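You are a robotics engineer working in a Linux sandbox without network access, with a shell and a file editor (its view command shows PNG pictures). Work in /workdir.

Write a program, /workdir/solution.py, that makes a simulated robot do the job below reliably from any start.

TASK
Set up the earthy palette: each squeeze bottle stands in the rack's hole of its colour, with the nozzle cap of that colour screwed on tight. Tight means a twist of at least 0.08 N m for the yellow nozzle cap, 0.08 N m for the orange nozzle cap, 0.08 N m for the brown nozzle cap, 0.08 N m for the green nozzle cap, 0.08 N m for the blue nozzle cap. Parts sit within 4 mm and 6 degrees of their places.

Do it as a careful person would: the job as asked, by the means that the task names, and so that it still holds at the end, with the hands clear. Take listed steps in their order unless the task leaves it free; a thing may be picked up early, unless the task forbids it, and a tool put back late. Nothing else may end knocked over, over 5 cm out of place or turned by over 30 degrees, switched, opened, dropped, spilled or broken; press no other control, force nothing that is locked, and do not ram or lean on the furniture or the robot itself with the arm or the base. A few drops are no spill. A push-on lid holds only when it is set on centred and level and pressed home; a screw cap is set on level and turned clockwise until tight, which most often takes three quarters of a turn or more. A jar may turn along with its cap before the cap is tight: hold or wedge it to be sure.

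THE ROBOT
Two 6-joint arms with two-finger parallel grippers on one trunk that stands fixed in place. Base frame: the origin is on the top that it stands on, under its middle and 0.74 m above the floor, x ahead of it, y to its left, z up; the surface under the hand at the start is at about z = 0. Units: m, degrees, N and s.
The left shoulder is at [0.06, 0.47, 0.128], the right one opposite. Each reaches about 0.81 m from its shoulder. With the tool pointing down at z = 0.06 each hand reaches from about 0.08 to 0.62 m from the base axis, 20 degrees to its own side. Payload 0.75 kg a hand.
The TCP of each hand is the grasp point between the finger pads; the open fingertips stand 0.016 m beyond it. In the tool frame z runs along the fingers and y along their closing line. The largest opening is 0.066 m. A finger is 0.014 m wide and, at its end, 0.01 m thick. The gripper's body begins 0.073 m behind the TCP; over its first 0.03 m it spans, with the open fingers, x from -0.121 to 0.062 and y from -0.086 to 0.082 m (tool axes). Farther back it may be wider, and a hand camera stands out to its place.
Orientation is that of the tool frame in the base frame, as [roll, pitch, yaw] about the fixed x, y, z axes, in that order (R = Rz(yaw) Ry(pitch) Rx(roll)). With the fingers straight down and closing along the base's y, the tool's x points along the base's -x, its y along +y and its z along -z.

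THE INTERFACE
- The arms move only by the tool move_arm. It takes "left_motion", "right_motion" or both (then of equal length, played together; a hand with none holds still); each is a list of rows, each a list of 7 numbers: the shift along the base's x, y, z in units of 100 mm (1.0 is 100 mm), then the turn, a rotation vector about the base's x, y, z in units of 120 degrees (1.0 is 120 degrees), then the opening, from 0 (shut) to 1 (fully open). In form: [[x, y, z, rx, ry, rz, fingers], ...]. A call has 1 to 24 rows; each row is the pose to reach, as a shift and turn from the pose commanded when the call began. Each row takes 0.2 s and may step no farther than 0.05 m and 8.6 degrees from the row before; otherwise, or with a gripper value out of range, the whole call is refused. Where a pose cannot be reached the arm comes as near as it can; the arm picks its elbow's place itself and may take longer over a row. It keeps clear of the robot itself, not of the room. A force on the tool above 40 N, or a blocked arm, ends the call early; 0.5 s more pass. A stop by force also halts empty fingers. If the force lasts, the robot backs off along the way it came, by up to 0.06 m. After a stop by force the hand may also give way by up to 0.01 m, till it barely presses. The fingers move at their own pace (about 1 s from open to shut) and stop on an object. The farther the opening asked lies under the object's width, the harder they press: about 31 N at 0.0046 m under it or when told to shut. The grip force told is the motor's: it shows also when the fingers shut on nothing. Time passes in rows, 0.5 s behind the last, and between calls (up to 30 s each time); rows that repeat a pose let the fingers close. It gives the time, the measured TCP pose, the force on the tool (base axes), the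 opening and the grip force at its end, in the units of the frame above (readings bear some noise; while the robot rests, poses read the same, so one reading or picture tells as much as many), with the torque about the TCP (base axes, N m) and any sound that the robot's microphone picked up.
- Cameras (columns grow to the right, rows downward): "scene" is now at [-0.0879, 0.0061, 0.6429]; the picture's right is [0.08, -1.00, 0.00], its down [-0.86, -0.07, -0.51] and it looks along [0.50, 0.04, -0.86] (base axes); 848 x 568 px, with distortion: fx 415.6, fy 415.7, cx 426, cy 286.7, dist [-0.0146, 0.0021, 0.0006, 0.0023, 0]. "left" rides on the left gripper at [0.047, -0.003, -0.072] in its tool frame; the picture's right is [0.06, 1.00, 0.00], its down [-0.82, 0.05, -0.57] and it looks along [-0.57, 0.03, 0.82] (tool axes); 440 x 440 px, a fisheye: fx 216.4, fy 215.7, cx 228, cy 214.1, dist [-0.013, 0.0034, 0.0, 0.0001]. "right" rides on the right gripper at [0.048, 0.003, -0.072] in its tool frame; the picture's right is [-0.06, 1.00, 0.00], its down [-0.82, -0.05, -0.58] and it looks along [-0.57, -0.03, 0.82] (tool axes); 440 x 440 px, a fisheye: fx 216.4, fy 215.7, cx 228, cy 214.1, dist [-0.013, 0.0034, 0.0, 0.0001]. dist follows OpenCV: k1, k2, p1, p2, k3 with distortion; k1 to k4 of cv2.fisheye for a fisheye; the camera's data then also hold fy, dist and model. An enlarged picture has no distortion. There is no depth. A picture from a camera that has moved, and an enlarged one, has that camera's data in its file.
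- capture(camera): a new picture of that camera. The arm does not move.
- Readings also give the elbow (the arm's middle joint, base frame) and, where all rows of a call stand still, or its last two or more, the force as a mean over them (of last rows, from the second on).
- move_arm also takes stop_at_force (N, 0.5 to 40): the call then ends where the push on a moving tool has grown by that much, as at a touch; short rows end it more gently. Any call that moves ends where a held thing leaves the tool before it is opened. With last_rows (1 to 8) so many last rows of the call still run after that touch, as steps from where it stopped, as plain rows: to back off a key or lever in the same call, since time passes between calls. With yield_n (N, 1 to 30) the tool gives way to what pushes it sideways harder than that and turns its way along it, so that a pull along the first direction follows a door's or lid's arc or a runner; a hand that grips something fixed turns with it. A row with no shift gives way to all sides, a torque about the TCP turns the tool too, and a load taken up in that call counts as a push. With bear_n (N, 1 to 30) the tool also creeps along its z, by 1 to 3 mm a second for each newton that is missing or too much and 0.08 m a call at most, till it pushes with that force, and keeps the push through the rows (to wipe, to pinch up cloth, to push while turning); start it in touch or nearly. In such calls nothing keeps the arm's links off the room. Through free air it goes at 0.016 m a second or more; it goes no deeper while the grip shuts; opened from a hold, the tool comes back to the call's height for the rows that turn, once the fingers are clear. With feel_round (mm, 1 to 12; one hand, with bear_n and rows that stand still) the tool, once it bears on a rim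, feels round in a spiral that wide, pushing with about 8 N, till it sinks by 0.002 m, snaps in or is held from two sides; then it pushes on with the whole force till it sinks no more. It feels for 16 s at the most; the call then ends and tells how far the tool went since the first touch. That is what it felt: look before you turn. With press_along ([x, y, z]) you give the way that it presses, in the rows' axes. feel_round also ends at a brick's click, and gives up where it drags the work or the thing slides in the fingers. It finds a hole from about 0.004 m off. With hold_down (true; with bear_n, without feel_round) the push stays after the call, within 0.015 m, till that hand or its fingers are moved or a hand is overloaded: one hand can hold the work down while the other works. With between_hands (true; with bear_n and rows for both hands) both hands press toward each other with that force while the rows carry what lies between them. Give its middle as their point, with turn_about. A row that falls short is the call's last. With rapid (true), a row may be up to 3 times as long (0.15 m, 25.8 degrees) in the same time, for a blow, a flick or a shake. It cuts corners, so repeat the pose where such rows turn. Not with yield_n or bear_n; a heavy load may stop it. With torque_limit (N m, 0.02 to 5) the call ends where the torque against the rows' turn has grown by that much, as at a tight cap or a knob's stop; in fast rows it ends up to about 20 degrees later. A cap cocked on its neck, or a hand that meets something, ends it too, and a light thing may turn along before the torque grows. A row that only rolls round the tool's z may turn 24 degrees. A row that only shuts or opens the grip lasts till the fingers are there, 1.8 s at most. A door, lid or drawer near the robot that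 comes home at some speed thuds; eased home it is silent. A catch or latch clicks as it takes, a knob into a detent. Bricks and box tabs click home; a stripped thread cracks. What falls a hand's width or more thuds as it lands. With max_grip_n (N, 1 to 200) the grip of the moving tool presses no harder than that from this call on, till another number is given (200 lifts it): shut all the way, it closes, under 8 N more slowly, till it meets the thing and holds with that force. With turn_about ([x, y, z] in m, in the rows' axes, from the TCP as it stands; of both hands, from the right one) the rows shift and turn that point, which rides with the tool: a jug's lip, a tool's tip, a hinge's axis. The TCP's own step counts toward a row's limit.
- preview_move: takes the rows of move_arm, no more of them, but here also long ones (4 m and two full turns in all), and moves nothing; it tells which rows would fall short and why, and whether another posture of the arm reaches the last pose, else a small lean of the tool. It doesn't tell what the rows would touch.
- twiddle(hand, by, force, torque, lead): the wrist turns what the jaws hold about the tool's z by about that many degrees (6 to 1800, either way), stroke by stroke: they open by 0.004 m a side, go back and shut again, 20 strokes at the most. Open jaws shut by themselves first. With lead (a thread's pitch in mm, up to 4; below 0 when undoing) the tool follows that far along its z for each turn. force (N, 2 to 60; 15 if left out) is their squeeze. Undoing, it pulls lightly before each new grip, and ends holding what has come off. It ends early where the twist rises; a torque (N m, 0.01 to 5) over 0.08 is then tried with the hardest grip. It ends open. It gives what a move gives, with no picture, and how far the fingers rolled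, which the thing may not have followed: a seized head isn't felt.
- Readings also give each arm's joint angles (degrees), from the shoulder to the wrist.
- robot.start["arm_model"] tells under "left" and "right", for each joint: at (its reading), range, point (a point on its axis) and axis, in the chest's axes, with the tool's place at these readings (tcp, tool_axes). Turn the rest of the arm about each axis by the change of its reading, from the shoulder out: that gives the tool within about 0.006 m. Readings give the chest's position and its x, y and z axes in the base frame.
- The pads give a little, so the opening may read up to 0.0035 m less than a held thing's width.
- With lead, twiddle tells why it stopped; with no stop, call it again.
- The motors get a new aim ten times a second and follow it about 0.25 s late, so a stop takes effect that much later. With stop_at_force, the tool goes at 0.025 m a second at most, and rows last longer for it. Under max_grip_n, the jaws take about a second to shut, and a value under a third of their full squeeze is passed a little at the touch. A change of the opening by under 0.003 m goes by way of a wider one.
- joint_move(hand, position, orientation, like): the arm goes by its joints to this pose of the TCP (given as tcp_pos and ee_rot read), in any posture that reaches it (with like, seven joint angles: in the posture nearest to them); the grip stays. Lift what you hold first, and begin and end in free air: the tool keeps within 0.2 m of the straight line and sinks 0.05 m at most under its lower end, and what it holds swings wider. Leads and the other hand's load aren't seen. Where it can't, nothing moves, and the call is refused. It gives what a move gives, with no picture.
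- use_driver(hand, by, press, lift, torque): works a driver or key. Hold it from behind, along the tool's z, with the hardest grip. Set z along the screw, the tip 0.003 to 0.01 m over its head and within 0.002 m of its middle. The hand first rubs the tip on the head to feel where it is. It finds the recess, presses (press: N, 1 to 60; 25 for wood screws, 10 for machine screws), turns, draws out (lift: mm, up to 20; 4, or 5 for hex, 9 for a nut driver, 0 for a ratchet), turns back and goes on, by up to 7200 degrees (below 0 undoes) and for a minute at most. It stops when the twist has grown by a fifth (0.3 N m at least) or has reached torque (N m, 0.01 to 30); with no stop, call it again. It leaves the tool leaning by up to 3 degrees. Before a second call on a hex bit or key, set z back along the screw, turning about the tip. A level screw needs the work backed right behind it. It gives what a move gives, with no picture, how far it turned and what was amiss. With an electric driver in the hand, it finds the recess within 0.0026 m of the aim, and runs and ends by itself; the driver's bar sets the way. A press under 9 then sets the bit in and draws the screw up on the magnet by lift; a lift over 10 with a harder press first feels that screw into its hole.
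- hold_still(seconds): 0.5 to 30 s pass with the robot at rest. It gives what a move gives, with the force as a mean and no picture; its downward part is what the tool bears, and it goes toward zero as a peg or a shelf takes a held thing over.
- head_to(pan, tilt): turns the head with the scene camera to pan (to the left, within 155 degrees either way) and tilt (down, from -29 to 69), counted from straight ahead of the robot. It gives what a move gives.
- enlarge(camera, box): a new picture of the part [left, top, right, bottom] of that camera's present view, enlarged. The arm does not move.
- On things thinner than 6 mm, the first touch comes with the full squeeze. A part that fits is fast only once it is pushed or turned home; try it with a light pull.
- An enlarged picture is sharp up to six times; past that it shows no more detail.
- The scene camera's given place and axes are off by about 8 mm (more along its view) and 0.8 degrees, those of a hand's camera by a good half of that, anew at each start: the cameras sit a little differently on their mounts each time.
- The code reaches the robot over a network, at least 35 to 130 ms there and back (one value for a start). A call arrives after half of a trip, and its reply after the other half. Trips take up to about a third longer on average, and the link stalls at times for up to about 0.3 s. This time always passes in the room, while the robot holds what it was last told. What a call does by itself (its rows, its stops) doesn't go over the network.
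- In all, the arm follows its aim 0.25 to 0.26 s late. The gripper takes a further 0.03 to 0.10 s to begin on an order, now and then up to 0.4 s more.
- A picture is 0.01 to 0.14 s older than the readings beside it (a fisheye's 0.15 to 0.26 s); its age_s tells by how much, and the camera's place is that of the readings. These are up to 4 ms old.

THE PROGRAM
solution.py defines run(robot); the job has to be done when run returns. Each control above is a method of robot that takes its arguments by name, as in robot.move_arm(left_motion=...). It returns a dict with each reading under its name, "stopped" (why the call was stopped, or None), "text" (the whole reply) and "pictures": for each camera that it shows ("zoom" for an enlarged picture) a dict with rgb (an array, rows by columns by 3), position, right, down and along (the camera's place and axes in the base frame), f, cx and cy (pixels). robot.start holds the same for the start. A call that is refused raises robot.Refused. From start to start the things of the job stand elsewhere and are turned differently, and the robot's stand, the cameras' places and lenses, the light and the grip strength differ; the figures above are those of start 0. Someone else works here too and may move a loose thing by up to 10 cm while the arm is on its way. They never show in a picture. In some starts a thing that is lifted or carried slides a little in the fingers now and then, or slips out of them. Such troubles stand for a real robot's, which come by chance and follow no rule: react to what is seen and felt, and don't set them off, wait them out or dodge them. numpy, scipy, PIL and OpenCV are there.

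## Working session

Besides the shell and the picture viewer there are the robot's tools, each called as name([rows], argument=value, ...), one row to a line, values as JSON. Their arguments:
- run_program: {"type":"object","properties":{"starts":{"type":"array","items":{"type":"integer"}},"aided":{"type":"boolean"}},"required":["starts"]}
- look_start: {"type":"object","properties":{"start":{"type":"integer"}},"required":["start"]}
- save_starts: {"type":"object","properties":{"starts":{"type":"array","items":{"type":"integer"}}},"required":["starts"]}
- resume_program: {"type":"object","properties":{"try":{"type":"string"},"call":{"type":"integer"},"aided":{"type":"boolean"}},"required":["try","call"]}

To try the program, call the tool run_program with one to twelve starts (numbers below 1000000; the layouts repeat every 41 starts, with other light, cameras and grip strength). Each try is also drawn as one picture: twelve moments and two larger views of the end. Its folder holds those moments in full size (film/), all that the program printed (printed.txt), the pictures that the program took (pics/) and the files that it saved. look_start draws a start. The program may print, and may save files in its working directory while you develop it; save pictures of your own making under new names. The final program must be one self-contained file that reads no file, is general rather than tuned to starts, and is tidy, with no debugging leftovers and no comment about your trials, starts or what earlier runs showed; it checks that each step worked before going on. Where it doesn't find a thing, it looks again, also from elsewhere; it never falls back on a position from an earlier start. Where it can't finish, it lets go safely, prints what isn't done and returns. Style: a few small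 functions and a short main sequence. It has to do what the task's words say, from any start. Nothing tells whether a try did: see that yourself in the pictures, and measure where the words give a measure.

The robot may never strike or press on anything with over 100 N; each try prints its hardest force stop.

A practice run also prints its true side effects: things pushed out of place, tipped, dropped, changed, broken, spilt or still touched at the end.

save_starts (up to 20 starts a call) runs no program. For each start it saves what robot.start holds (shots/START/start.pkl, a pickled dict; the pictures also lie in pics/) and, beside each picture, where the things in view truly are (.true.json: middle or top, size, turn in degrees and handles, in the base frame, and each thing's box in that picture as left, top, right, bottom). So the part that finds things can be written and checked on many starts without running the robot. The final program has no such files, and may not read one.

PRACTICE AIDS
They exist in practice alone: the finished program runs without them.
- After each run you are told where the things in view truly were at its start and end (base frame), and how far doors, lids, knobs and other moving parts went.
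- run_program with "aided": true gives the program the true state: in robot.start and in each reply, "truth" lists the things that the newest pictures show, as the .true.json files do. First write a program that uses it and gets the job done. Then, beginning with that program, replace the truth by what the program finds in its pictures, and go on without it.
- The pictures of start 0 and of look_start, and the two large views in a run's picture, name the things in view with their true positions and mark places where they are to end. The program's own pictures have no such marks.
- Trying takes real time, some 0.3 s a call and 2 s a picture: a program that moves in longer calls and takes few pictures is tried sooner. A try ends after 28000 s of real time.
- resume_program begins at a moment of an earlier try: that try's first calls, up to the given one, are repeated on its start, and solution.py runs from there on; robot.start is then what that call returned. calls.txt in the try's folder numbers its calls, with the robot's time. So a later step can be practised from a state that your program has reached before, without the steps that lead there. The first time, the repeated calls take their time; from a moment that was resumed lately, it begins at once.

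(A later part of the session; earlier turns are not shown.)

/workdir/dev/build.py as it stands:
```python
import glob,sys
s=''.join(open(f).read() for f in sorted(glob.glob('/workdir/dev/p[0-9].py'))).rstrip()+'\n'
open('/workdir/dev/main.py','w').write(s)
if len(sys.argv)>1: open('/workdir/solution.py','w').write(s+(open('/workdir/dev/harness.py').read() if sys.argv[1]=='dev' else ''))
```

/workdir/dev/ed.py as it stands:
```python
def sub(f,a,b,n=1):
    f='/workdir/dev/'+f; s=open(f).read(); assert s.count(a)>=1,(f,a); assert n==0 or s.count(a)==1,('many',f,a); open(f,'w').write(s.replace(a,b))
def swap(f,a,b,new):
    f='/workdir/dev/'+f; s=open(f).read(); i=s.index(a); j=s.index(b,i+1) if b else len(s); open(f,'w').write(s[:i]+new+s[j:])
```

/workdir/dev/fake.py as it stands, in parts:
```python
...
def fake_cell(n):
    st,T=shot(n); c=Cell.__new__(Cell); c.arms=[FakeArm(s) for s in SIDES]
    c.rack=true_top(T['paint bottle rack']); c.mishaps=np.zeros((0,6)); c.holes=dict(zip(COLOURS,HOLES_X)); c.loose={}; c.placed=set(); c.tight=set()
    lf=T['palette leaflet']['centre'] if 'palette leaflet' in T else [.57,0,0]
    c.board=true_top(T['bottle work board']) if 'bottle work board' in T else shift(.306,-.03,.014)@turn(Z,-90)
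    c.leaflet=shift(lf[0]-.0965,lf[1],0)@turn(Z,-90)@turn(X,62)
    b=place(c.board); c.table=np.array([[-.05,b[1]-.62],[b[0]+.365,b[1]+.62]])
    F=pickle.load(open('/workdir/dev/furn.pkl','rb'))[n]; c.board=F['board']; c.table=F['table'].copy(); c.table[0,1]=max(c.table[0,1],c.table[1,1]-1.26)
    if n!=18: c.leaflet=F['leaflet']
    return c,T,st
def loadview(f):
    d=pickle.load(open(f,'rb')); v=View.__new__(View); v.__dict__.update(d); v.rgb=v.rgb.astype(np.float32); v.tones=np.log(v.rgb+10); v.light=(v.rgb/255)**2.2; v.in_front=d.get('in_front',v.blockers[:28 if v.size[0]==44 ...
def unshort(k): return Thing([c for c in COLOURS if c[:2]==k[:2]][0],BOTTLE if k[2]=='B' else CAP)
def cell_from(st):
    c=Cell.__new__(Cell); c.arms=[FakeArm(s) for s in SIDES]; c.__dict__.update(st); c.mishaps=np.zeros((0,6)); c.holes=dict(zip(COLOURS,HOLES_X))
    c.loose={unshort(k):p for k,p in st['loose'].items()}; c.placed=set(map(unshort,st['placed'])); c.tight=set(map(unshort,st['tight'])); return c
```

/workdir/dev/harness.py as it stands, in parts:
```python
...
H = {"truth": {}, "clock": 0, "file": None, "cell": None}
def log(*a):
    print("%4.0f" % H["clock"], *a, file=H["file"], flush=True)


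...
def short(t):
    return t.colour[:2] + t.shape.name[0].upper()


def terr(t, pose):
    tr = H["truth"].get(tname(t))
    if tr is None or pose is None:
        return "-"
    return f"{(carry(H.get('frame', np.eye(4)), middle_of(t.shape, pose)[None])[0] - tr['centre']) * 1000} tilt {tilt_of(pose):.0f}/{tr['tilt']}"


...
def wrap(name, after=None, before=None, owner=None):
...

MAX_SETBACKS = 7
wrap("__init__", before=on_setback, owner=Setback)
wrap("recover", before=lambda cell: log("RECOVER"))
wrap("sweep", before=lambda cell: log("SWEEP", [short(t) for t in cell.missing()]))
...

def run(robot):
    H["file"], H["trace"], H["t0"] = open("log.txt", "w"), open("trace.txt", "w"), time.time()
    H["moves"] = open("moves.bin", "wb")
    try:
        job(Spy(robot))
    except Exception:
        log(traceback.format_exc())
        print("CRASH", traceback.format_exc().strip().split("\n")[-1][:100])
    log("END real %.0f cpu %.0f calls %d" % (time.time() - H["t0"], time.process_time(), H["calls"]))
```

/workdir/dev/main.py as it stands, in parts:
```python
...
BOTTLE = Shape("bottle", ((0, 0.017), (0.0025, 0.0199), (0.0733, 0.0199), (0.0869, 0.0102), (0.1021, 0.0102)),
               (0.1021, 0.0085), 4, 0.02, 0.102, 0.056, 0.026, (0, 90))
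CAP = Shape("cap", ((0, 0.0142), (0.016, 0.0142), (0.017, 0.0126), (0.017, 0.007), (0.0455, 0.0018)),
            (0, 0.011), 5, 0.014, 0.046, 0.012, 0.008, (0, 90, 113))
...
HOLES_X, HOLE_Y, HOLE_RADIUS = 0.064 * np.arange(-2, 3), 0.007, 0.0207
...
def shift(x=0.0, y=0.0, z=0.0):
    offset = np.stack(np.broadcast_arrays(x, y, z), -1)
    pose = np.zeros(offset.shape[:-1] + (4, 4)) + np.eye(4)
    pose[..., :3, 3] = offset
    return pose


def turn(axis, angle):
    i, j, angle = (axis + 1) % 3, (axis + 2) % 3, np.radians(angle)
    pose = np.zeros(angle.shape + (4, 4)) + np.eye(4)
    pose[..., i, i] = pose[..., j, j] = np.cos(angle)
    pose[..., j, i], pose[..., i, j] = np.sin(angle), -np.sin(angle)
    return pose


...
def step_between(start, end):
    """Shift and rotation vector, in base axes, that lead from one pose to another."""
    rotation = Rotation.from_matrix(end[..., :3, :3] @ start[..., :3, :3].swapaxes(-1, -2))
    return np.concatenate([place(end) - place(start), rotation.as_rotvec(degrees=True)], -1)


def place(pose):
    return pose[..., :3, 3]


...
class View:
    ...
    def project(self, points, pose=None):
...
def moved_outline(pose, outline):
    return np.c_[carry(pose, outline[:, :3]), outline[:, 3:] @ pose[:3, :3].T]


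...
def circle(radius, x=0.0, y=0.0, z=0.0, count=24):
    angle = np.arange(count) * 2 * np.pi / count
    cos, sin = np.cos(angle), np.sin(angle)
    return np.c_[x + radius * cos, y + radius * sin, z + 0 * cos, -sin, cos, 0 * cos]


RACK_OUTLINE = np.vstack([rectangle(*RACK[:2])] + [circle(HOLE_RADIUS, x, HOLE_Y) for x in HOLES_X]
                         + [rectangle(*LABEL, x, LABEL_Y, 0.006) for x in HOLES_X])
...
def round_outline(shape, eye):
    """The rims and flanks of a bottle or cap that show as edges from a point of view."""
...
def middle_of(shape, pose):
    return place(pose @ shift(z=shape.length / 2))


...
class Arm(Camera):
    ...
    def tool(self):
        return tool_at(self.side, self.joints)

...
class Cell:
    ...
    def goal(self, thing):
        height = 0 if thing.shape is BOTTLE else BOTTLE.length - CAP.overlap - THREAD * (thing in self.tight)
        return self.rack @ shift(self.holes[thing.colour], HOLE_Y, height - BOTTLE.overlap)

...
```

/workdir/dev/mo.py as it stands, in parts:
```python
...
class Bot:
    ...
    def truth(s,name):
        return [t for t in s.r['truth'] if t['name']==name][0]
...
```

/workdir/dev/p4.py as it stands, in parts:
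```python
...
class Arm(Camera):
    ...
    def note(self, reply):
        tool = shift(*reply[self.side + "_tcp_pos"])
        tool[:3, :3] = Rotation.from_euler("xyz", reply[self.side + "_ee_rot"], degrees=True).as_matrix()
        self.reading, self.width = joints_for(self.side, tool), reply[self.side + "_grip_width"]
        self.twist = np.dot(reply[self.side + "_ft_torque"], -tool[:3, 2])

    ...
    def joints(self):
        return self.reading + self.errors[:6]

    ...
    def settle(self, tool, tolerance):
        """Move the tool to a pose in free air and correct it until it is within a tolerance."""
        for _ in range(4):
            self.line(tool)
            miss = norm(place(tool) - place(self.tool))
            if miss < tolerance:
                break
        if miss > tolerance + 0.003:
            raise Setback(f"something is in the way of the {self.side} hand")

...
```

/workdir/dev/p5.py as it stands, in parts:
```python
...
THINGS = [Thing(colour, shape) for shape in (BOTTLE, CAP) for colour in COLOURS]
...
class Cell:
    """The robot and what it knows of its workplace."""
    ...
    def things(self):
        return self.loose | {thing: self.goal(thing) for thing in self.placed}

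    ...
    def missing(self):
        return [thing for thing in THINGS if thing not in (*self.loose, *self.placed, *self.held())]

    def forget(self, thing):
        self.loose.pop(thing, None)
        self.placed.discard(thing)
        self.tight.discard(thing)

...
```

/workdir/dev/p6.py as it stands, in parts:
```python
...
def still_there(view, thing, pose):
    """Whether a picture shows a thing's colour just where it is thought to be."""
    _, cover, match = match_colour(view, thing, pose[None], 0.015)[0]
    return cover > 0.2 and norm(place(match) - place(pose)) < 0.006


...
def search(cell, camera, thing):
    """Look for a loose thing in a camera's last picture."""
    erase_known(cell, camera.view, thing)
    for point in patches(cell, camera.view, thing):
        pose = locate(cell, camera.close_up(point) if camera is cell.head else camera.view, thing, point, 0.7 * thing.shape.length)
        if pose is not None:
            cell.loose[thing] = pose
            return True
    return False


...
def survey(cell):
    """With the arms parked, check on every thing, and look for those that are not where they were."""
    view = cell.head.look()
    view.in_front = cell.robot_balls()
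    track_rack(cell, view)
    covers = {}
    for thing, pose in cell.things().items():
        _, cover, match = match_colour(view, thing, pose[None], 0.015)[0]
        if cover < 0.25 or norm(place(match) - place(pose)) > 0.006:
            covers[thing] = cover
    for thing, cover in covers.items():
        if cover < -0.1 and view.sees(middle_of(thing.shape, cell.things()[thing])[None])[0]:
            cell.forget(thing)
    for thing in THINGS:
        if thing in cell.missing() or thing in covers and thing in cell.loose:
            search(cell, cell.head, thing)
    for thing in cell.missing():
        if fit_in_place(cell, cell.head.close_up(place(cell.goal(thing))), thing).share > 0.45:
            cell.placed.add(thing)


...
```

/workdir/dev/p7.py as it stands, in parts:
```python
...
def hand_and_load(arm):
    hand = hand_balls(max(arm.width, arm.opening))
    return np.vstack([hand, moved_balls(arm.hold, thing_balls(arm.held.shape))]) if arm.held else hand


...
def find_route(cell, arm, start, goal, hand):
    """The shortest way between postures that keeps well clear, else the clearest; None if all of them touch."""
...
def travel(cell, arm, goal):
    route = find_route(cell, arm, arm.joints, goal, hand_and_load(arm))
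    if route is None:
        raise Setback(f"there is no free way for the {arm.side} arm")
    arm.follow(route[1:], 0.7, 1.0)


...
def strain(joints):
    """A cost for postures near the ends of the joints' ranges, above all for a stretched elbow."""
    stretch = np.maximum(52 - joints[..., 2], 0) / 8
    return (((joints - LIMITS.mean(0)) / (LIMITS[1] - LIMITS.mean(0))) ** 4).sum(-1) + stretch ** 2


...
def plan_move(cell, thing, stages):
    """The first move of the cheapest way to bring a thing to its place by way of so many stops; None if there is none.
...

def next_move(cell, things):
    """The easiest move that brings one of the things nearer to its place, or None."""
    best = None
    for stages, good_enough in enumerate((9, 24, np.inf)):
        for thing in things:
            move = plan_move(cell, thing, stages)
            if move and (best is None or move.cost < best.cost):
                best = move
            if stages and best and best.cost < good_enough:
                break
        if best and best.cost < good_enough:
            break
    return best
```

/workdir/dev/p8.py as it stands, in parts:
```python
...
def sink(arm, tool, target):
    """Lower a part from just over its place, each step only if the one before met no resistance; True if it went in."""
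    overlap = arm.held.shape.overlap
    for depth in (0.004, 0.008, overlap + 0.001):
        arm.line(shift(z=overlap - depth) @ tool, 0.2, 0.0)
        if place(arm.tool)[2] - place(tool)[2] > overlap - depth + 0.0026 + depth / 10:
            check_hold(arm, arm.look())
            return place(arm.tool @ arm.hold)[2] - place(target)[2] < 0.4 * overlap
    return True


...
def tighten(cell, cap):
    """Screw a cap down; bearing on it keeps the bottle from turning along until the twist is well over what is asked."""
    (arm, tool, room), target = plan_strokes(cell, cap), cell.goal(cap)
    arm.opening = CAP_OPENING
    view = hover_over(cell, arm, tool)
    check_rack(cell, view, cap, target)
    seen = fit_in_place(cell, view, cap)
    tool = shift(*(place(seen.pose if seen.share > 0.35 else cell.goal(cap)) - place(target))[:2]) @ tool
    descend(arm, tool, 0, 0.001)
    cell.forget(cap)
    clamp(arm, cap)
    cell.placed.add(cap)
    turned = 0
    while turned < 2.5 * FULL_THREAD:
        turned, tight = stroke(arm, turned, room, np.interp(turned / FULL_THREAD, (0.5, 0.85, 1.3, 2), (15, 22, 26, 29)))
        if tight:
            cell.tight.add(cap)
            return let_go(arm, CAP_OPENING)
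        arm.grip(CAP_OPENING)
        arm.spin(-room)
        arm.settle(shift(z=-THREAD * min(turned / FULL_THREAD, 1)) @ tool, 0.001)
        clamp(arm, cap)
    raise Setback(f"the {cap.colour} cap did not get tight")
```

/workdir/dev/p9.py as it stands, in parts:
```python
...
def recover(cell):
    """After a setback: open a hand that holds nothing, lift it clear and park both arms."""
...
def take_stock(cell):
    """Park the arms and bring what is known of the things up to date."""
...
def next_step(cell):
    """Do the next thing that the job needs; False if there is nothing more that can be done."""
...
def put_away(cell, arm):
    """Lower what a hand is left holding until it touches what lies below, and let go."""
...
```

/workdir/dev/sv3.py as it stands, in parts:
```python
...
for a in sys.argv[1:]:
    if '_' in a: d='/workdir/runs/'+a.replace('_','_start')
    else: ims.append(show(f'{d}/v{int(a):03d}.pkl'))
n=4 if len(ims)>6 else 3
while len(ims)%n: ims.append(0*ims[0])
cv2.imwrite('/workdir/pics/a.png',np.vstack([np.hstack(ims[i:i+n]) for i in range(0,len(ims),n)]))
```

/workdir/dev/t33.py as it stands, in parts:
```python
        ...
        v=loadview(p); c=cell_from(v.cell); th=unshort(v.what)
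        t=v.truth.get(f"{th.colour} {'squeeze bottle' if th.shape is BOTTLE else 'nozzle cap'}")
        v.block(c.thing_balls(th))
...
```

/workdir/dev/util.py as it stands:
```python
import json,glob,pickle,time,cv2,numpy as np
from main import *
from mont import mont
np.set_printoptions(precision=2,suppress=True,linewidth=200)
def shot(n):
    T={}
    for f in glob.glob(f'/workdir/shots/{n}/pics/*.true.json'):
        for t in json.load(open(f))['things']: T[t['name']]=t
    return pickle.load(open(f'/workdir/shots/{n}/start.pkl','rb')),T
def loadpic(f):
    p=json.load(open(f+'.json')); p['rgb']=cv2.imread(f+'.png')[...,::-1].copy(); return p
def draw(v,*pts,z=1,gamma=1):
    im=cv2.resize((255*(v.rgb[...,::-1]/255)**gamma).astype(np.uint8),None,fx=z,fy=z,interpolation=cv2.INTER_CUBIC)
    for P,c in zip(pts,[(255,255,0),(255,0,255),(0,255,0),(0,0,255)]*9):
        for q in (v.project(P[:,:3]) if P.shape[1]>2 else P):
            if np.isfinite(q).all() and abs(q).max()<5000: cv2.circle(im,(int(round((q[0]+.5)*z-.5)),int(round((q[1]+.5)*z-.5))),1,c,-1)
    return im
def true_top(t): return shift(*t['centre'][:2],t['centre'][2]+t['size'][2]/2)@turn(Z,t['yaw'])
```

```bash
cd /workdir/dev; cat > t36.py <<'EOF'
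from fake import *
import sys
ims=[]
for a in sys.argv[1:]:
    if '_' in a: d='/workdir/runs/'+a.replace('_','_start'); continue
    v=loadview(f'{d}/v{int(a):03d}.pkl'); c=cell_from(v.cell); th=unshort(v.what); P=v.tool@v.hold
    o=moved_outline(P,round_outline(th.shape,place(inv(P)@v.pose))); r=moved_outline(c.rack,RACK_OUTLINE)
    t=v.truth[f"{th.colour} {'squeeze bottle' if th.shape is BOTTLE else 'nozzle cap'}"]; rk=v.truth['paint bottle rack']
    R=shift(*rk['centre'][:2],.048)@turn(Z,rk['yaw']); hole=place(R@shift(c.holes[th.colour],HOLE_Y))
    print(a,'true centre-hole',(t['centre']-hole)*1000,'tilt',t['tilt'],'| est centre-hole',(middle_of(th.shape,P)-place(c.goal(th))-[0,0,.026])*1000,'est foot-hole',(place(P)-place(c.goal(th))-[0,0,.026])*1000,'rack',step_between(R,c.rack)[[0,1,5]]*[1e3,1e3,1])
    foot=moved_outline(P,circle(.02))
    im=draw(v,o,r,foot,z=2,gamma=.8); m=(v.project(middle_of(th.shape,P)[None])[0]*2).astype(int); im=im[max(0,m[1]-250):m[1]+250,max(0,m[0]-250):m[0]+250]; ims.append(cv2.resize(im,(450,450)))
print(t)
while len(ims)%3: ims.append(0*ims[0])
cv2.imwrite('/workdir/pics/a.png',np.vstack([np.hstack(ims[i:i+3]) for i in range(0,len(ims),3)]))
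EOF
OMP_NUM_THREADS=1 python t36.py 038_24 29 30 31 038_28 27 28 29 038_29 33 34 35
```

```text
29 true centre-hole [  7. -11.  94.] tilt 0 | est centre-hole [  6.01 -11.7   92.48] est foot-hole [  5.73 -11.59  41.49] rack [6.13 2.94 0.49]
30 true centre-hole [-0.  1. 53.] tilt 0 | est centre-hole [-0.98  1.6  52.35] est foot-hole [-1.32  2.09  1.35] rack [5.57 2.91 0.68]
31 true centre-hole [ 2. -1. 48.] tilt 1 | est centre-hole [ 1.26 -1.49 47.05] est foot-hole [ 1.65 -2.37 -3.94] rack [5.57 2.91 0.68]
27 true centre-hole [  4.99 -13.37  89.  ] tilt 0 | est centre-hole [  3.97 -11.51  90.52] est foot-hole [  5.31 -12.97  39.56] rack [1.63 0.17 0.07]
28 true centre-hole [-0.01 -2.37 49.  ] tilt 2 | est centre-hole [-0.35  0.29 49.28] est foot-hole [-1.25  2.35 -1.68] rack [ 1.72 -1.53 -0.  ]
29 true centre-hole [ 1.99 -1.37 49.  ] tilt 1 | est centre-hole [-0.03  1.21 49.14] est foot-hole [-1.64  1.86 -1.83] rack [ 1.72 -0.53 -0.  ]
33 true centre-hole [  5.75 -12.33  89.  ] tilt 1 | est centre-hole [  5.48 -11.47  88.73] est foot-hole [  5.87 -12.52  37.74] rack [-2.17  2.11  0.79]
34 true centre-hole [-0.25 -1.33 46.  ] tilt 1 | est centre-hole [-0.23  0.3  46.22] est foot-hole [-0.54  0.74 -4.78] rack [-2.78  2.15  0.7 ]
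35 true centre-hole [ 1.75 -2.33 49.  ] tilt 1 | est centre-hole [ 0.41  0.59 48.65] est foot-hole [-0.57  1.51 -2.33] rack [-2.78  2.15  0.7 ]
{'name': 'orange squeeze bottle', 'centre': [0.322, -0.055, 0.097], 'size': [0.04, 0.04, 0.102], 'yaw': -96.0, 'tilt': 1, 'foot_top_z': [0.045, 0.148]}
```

View /workdir/pics/a.png

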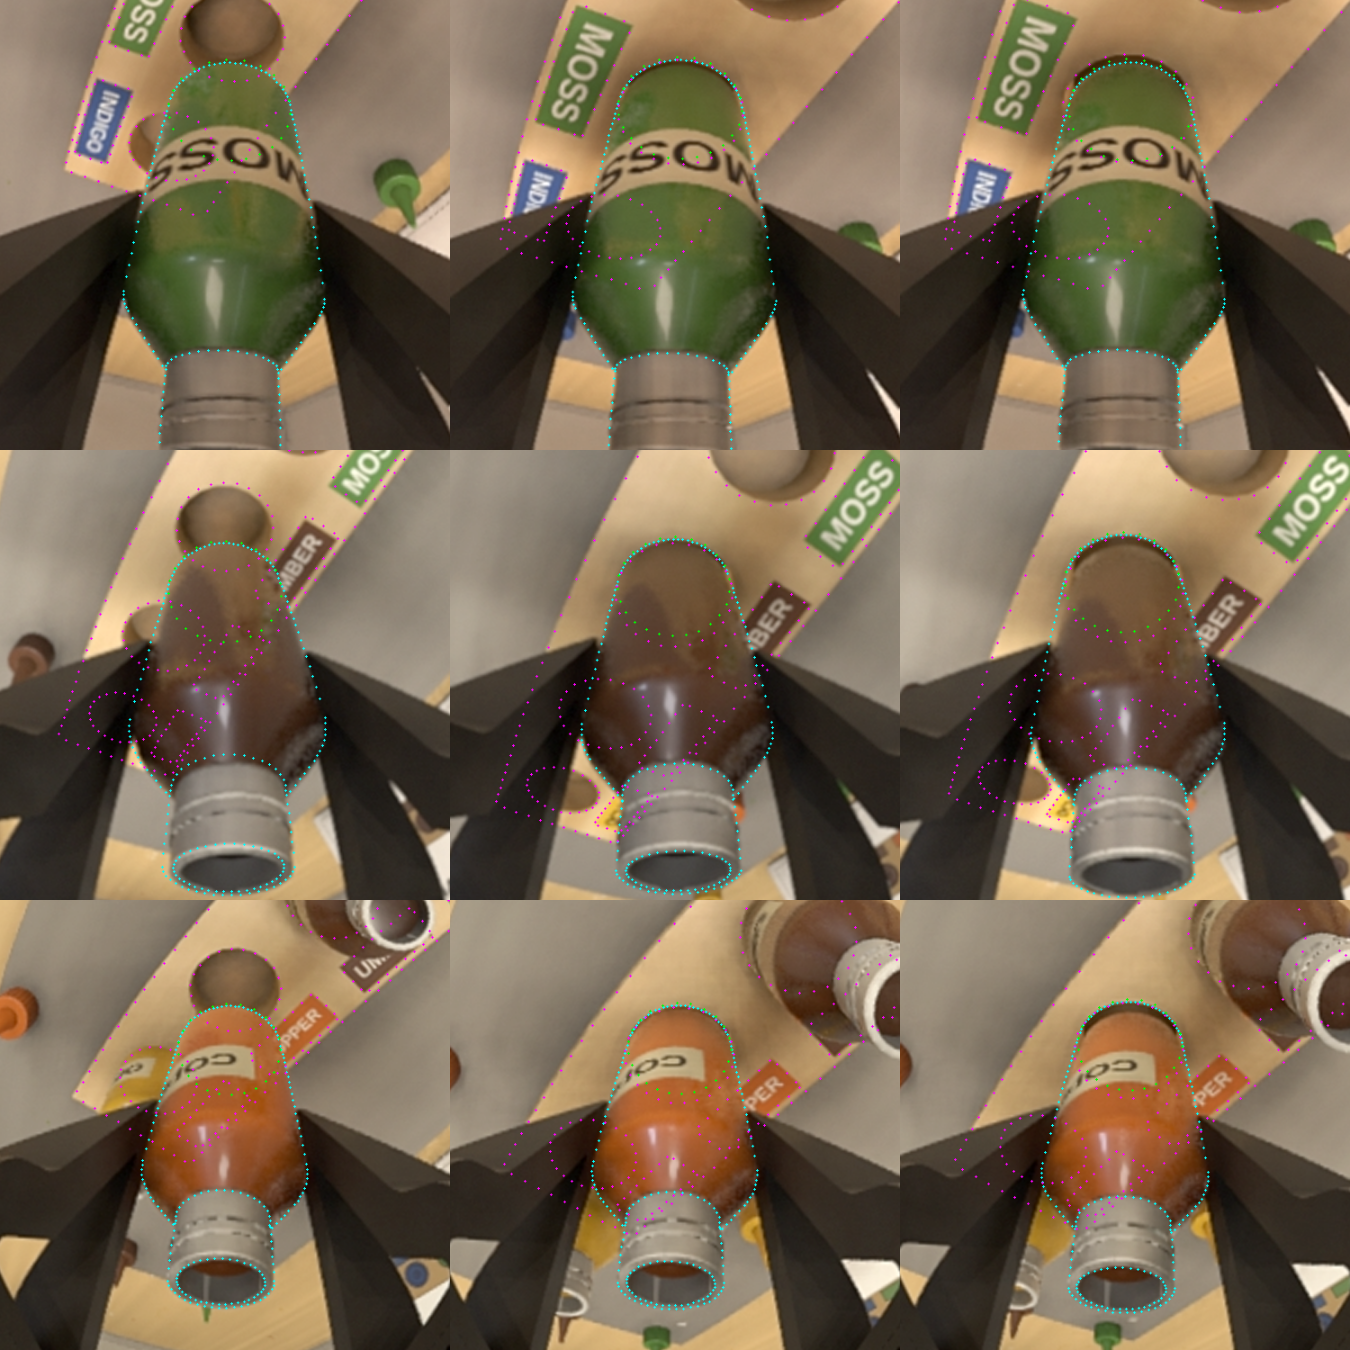

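```bash
cd /workdir/dev; cat > t37.py <<'EOF'
import glob,re,numpy as np,sys
np.set_printoptions(precision=1,suppress=True,linewidth=220)
rows=[]
for d in sorted(sum([glob.glob('/workdir/runs/%s_*'%r) for r in sys.argv[1:]],[])):
    for l in open(d+'/trace.txt'):
        m=re.match(r'(\d+) ([\d.]+) (\w) (\d+) \[(.*?)\] q \[(.*?)\] F \[(.*?)\] T \[(.*?)\] w ([\d.]+)',l)
        rows.append((d[14:],float(m[2]),np.array(m[5].split(),float),np.array(m[6].split(),float),np.array(m[7].split(','),float),float(m[9])))
F=np.array([r[4] for r in rows]); w=np.array([r[5] for r in rows]); z=np.array([r[2][2] for r in rows]); e=np.array([r[3][2] for r in rows])
press=(w<30)&(z>115)&(z<140)
print(len(rows),'Fz not pressing',np.percentile(F[~press,2],[0,1,50,99,99.8,100]))
for r,p in zip(rows,press):
    if not p and r[4][2]>17: print(r[0],r[1],r[2],r[4],r[5])
n=np.linalg.norm(F,axis=1)
for lo in range(25,70,5):
    k=(e>=lo)&(e<lo+5)&~press
    if k.any(): print(lo,k.sum(),np.percentile(n[k],[50,95,100]))
print('pressing',np.percentile(n[press&(F[:,2]>10)],[50,90,99,100]))
EOF
python t37.py 036 037 038
```

```text
12973 Fz not pressing [-15.5 -11.7   2.1  11.1  16.2  34.1]
036_start19 373.1 [298.8 182.4 140. ] [ 6.5 -7.9 21.4] 27.0
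036_start19 1044.7 [364.6 184.4 140.5] [ 0.6 -1.7 17.2] 26.7
036_start22 411.8 [ 357.7 -181.9  101.9] [ 1.2  1.  22.9] 38.8
036_start23 355.6 [211.5 501.9  24.4] [ 6.4  4.5 18.7] 49.0
036_start23 356.3 [211.5 501.9  24.3] [-1.6 -0.3 19.4] 49.0
037_start3 307.6 [281.  476.1  27.9] [ 1.3 -2.5 19.4] 64.2
037_start5 223.5 [254.6 131.  105.6] [-0.3 -2.  18. ] 38.9
037_start58 341.8 [312.6   0.2 108.7] [ 3.1 -7.  17.5] 38.7
037_start9 437.8 [296.2  -8.6 140.4] [ 9.4 19.3 23.9] 27.4
037_start9 777.3 [297.  -72.5 140.9] [ 3.1  5.6 21.2] 27.6
038_start29 672.3 [319.7 -59.7 140.2] [ 1.8  3.1 19.8] 27.4
038_start29 1028.5 [324.5   3.3 140.3] [ 10.2 -15.3  26.3] 27.3
038_start99 296.8 [212.8 459.8  32. ] [15.2  3.8 26.8] 48.3
038_start99 297.8 [212.8 459.8  31.7] [17.4  6.9 34.1] 48.1
038_start99 328.8 [208.8 459.4  29.6] [ 5.3  3.1 17.8] 50.4
038_start99 329.8 [208.8 459.4  29.6] [ 5.2  3.8 17.3] 50.2
25 6 [31.7 36.5 36.7]
30 162 [28.3 35.1 37.7]
35 172 [28.2 35.7 39.4]
40 211 [26.4 35.3 38.2]
45 273 [24.8 33.1 37.3]
50 423 [21.6 31.5 33.9]
55 585 [16.4 28.2 32.1]
60 666 [14.  27.  30.2]
65 773 [10.9 25.2 28.2]
pressing [20.3 27.9 34.8 38.6]
```

```bash
cd /workdir/dev; cp -r /workdir/dev /workdir/dev_038 2>/dev/null; cat > e5.py <<'EOF'
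from ed import *
# gentler settling, false alarms when sinking
sub('p4.py','''        self.twist = np.dot(reply[self.side + "_ft_torque"], -tool[:3, 2])''','''        self.twist, self.push = np.dot(reply[self.side + "_ft_torque"], -tool[:3, 2]), reply[self.side + "_contact_force"][2]''')
sub('p4.py','''and correct it until it is within a tolerance."""''','''and correct it until it is within a tolerance or bears on something."""''')
sub('p4.py','if miss < tolerance:','if miss < tolerance or self.push > 20:')
sub('p7.py','52 - joints[..., 2], 0) / 8','52 - joints[..., 2], 0) / 6')
sub('p7.py','route = find_route(cell, arm, arm.joints, goal, hand_and_load(arm))','route = find_route(cell, arm, arm.joints, goal, hand_and_load(arm)) if np.isfinite(goal).all() else None')
sub('p8.py','for depth in (0.004, 0.008, overlap + 0.001):','for depth in (min(overlap / 2, 0.01), overlap, overlap + 0.001):')
sub('p8.py','''        if place(arm.tool)[2] - place(tool)[2] > overlap - depth + 0.0026 + depth / 10:''','''        trailing = place(arm.tool)[2] - place(tool)[2] - (overlap - depth)
        if trailing > 0.0015 + overlap / 6 + depth / 20:''')
sub('p8.py','(15, 22, 26, 29)','(15, 20, 24, 27)')
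# survey
sub('p6.py','return cover > 0.2 and norm(place(match)','return cover > 0.25 and norm(place(match)')
sub('p6.py','''    """Look for a loose thing in a camera's last picture."""''','''    """Look for a thing lying or standing loose in a camera's last picture."""''')
sub('p6.py','''            cell.loose[thing] = pose
            return True
    return False
''','''            cell.forget(thing)
            cell.loose[thing] = pose
            return
''')
swap('p6.py','    covers = {}','    for thing in cell.missing():\n        if fit_in','''    doubted = [thing for thing, pose in cell.things().items() if not still_there(view, thing, pose)]
    for thing in doubted + cell.missing():
        search(cell, cell.head, thing)
''')
sub('p5.py','''    def forget(self''','''    def undone(self):
        return [thing for thing in THINGS if thing not in (self.tight if thing.shape is CAP else self.placed)]

    def forget(self''')
swap('p9.py','def run(robot)',None,'''def run(robot):
    cell, patience, upset = Cell(robot), 21, False
    for _ in range(80):
        try:
            if upset:
                recover(cell)
            upset = False
            take_stock(cell)
            if not cell.undone() or patience <= 0:
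                break
            if not next_step(cell):
                patience, cell.sweeps = patience - 7, 0
        except (Setback, robot.Refused) as setback:
            print("Setback:", setback)
            patience, upset = patience - 1, True
    for arm in cell.arms:
        put_away(cell, arm)
    undone = ", ".join(f"{thing.colour} {thing.shape.name}" for thing in cell.undone())
    print("Not done: " + undone if undone else "Done.")
''')
sub('harness.py','wrap("recover"','wrap("still_there", lambda r, view, t, pose: r or log("  doubted", short(t), "placed" * (t in H["cell"].placed), terr(t, pose)))\nwrap("recover"')
sub('harness.py','MAX_SETBACKS = 7','MAX_SETBACKS = 10')
EOF
python e5.py; python build.py; sed -n '/^def search/,/^def fit_in_place/p;/^def survey/,/^def sweep/p' p6.py
```

```text
def search(cell, camera, thing):
    """Look for a thing lying or standing loose in a camera's last picture."""
    erase_known(cell, camera.view, thing)
    for point in patches(cell, camera.view, thing):
        pose = locate(cell, camera.close_up(point) if camera is cell.head else camera.view, thing, point, 0.7 * thing.shape.length)
        if pose is not None:
            cell.forget(thing)
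            cell.loose[thing] = pose
            return


def fit_in_place(cell, view, thing):
def survey(cell):
    """With the arms parked, check on every thing, and look for those that are not where they were."""
    view = cell.head.look()
    view.in_front = cell.robot_balls()
    track_rack(cell, view)
    doubted = [thing for thing, pose in cell.things().items() if not still_there(view, thing, pose)]
    for thing in doubted + cell.missing():
        search(cell, cell.head, thing)
    for thing in cell.missing():
        if fit_in_place(cell, cell.head.close_up(place(cell.goal(thing))), thing).share > 0.45:
            cell.placed.add(thing)


def sweep(cell):
```

```bash
cd /workdir/dev; (OMP_NUM_THREADS=1 timeout 560 python t6.py 0 3 6 8 11 14 17 19 2>&1 | cut -c1-200) & (OMP_NUM_THREADS=1 timeout 560 python t6.py 22 23 24 29 1 4 15 16 2>&1 | cut -c1-200); wait; python build.py dev
```

```text
22 94s far 0.547 16 grC>:7 grB:8 blB_>L:7 yeC>:5 orC>:17 orC:15 brC_>L:17r brC_>:11  
23 54s far 0.511 15 yeB_>:9r orB>:5 orC>:5 grC>:5 blC>:5  
24 90s far 0.546 16 brB_>:11r blB>:4 yeC>:5 orC>:5 grC:12 brC_>L:22 brC_>:19 brC:14  
29 58s far 0.532 13 grB_>L:9 brC:14 grC>:5 blC>:5  
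1 45s far 0.530 12 yeC>:5 orC>:5 brC:15  
4 83s far 0.490 14 brB_>L:9 grC:15 blC>:5 yeC_>L:10 yeC_>:7  
15 38s far 0.509 12 grB:9 yeC>:5 orC>:5  
16 53s far 0.466 14 orB_>L:9 brC>:5 grC>:5 blC>:5  
0 51s far 0.512 13 brB_>L:9 yeC>:5 orC>:5  
3 68s far 0.537 14 yeB_>L:7 yeC:14 orC:14 brC_>:22r grC>:5 blC>:5  
6 67s far 0.548 14 grC>:5 grB_>L:11r orC:14 yeC_>L:13 yeC_>:10  
8 124s far 0.504 16 grC>:5 blC>:5 yeC_>L:10 yeC_>:7 brC_>L:14r brC_>:9  
11 67s far 0.547 13 orC>:17 orC:15 yeC_>L:11 yeC_>:8  
14 126s far 0.552 16 yeC>:5 brC_>L:14r blC_>:20 blC:15 brC_>:7 grC_>L:10 grC_>:7  
```

```bash
cd /workdir/dev; cat > e5.py <<'EOF'
from ed import *
swap('p7.py','def next_move(',None,'''def next_move(cell, things):
    """An easy move that brings one of the things nearer to its place, with as few stops as will do; or None."""
    direct = [move for thing in things if (move := plan_move(cell, thing, 0)) and move.cost < 9]
    if direct:
        return min(direct, key=lambda move: move.cost)
    for stages, good_enough in ((1, 24), (2, np.inf)):
        for thing in things:
            move = plan_move(cell, thing, stages)
            if move and move.cost < good_enough:
                return move
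    return None


''')
EOF
python e5.py; python build.py; (OMP_NUM_THREADS=1 timeout 560 python t6.py 0 3 6 8 11 14 17 19 2>&1 | cut -c1-200) & (OMP_NUM_THREADS=1 timeout 560 python t6.py 22 23 24 29 1 4 15 16 2>&1 | cut -c1-200); wait; cat t6.py
```

```text
22 117s far 0.547 16 grC>:7 grB:8 blB_>L:7 yeC>:5 orC>:17 orC:15 brC_>L:17r brC_>:11  
23 65s far 0.511 15 yeB_>:9r orB>:5 orC>:5 grC>:5 blC>:5  
24 89s far 0.546 17 brB_>:11r blB>:4 yeC>:5 orC>:5 grC>:5 brC_>L:22 brC_>:19 brC:14  
29 55s far 0.532 13 grB_>L:9 brC:14 grC>:5 blC>:5  
1 41s far 0.530 12 yeC>:5 orC>:5 brC:15  
4 83s far 0.490 15 brB_>L:9 grC>:5 blC>:5 yeC_>L:10 yeC_>:7  
15 40s far 0.509 12 grB:9 yeC>:5 orC>:5  
16 57s far 0.466 14 orB_>L:9 brC>:5 grC>:5 blC>:5  
0 60s far 0.512 13 brB_>L:9 yeC>:5 orC>:5  
3 78s far 0.537 14 yeB_>L:7 yeC:14 orC:14 brC_>:22r grC>:5 blC>:5  
6 79s far 0.548 14 grC>:5 grB_>L:11r orC:14 yeC_>L:13 yeC_>:10  
8 109s far 0.504 16 grC>:5 blC>:5 yeC_>L:10 yeC_>:7 brC_>L:14r brC_>:9  
11 76s far 0.547 13 orC>:17 orC:15 yeC_>L:11 yeC_>:8  
14 121s far 0.552 16 yeC>:5 brC_>L:14r blC_>:20 brC_>:7 blC:15 grC_>L:10 grC_>:7  
from fake import *
import sys
YAWS=pickle.load(open('/workdir/dev/yaws.pkl','rb'))
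for n in map(int,sys.argv[1:]):
    c,T,st=fake_cell(n); t0=time.time()
    for k,t in T.items():
        if 'squeeze' in k or 'nozzle' in k:
            th=thing_of(k); yaw=0
            if t['tilt']: yaw=YAWS[n,k]
            c.loose[th]=shift(*t['centre'])@turn(Z,yaw)@turn(Y,t['tilt'])@shift(z=-th.shape.length/2)
    out=[]; far=max(min(norm((place(c.goal(t))-shoulder_of(s))[:2]) for s in SIDES) for t in THINGS)
    for it in range(30):
        m=choose_move(c)
        if not m: break
        a=m.arm; hv=lambda t: joints_for(a.side,within_reach(a.side,above(t,HOVER))); flag=''
        if find_route(c,a,a.joints,hv(m.grasp.tool),hand_balls(m.grasp.opening)) is None: flag+='!1'
        a.held=m.thing; a.hold=inv(m.grasp.tool)@c.loose[m.thing]; a.width=a.opening=2*m.thing.shape.radius; l0=tilt_of(c.loose[m.thing]); c.forget(m.thing)
        if find_route(c,a,hv(m.grasp.tool),hv(m.release.tool),hand_and_load(a)) is None: flag+='!2'
        a.held=None; home=m.final
        if home: c.placed.add(m.thing)
        else: c.loose[m.thing]=m.target
        if find_route(c,a,hv(m.release.tool),a.joints,hand_balls(m.release.opening)) is None: flag+='!3'
        if home and m.thing.shape is CAP:
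            try: flag+='s%d'%plan_strokes(c,m.thing)[2] if plan_strokes(c,m.thing)[2]<320 else ''
            except Setback: flag+='!4'
            c.tight.add(m.thing)
        flag+='r'*int(abs(m.grasp.tool[2,1])/.2+.1)+'R'*int(abs(m.release.tool[2,1])/.2+.1)
        if not home or m.cost>8 or flag: out.append('%s%s%s%s:%.0f%s'%(m.thing.colour[:2],m.thing.shape.name[0].upper(),'_' if l0>5 else '','' if home else '>L' if tilt_of(m.target)>5 else '>',m.cost,flag))
    print(n,'%.0fs far %.3f'%(time.time()-t0,far),it,' '.join(out),'LEFT' if c.loose else '',[(t.colour,t.shape.name,place(p)[:2],heading(p[:3,2]).round()) for t,p in c.loose.items()] or '',flush=True)
```

```bash
cd /workdir/dev; python build.py dev
```

```text
(no output)
```

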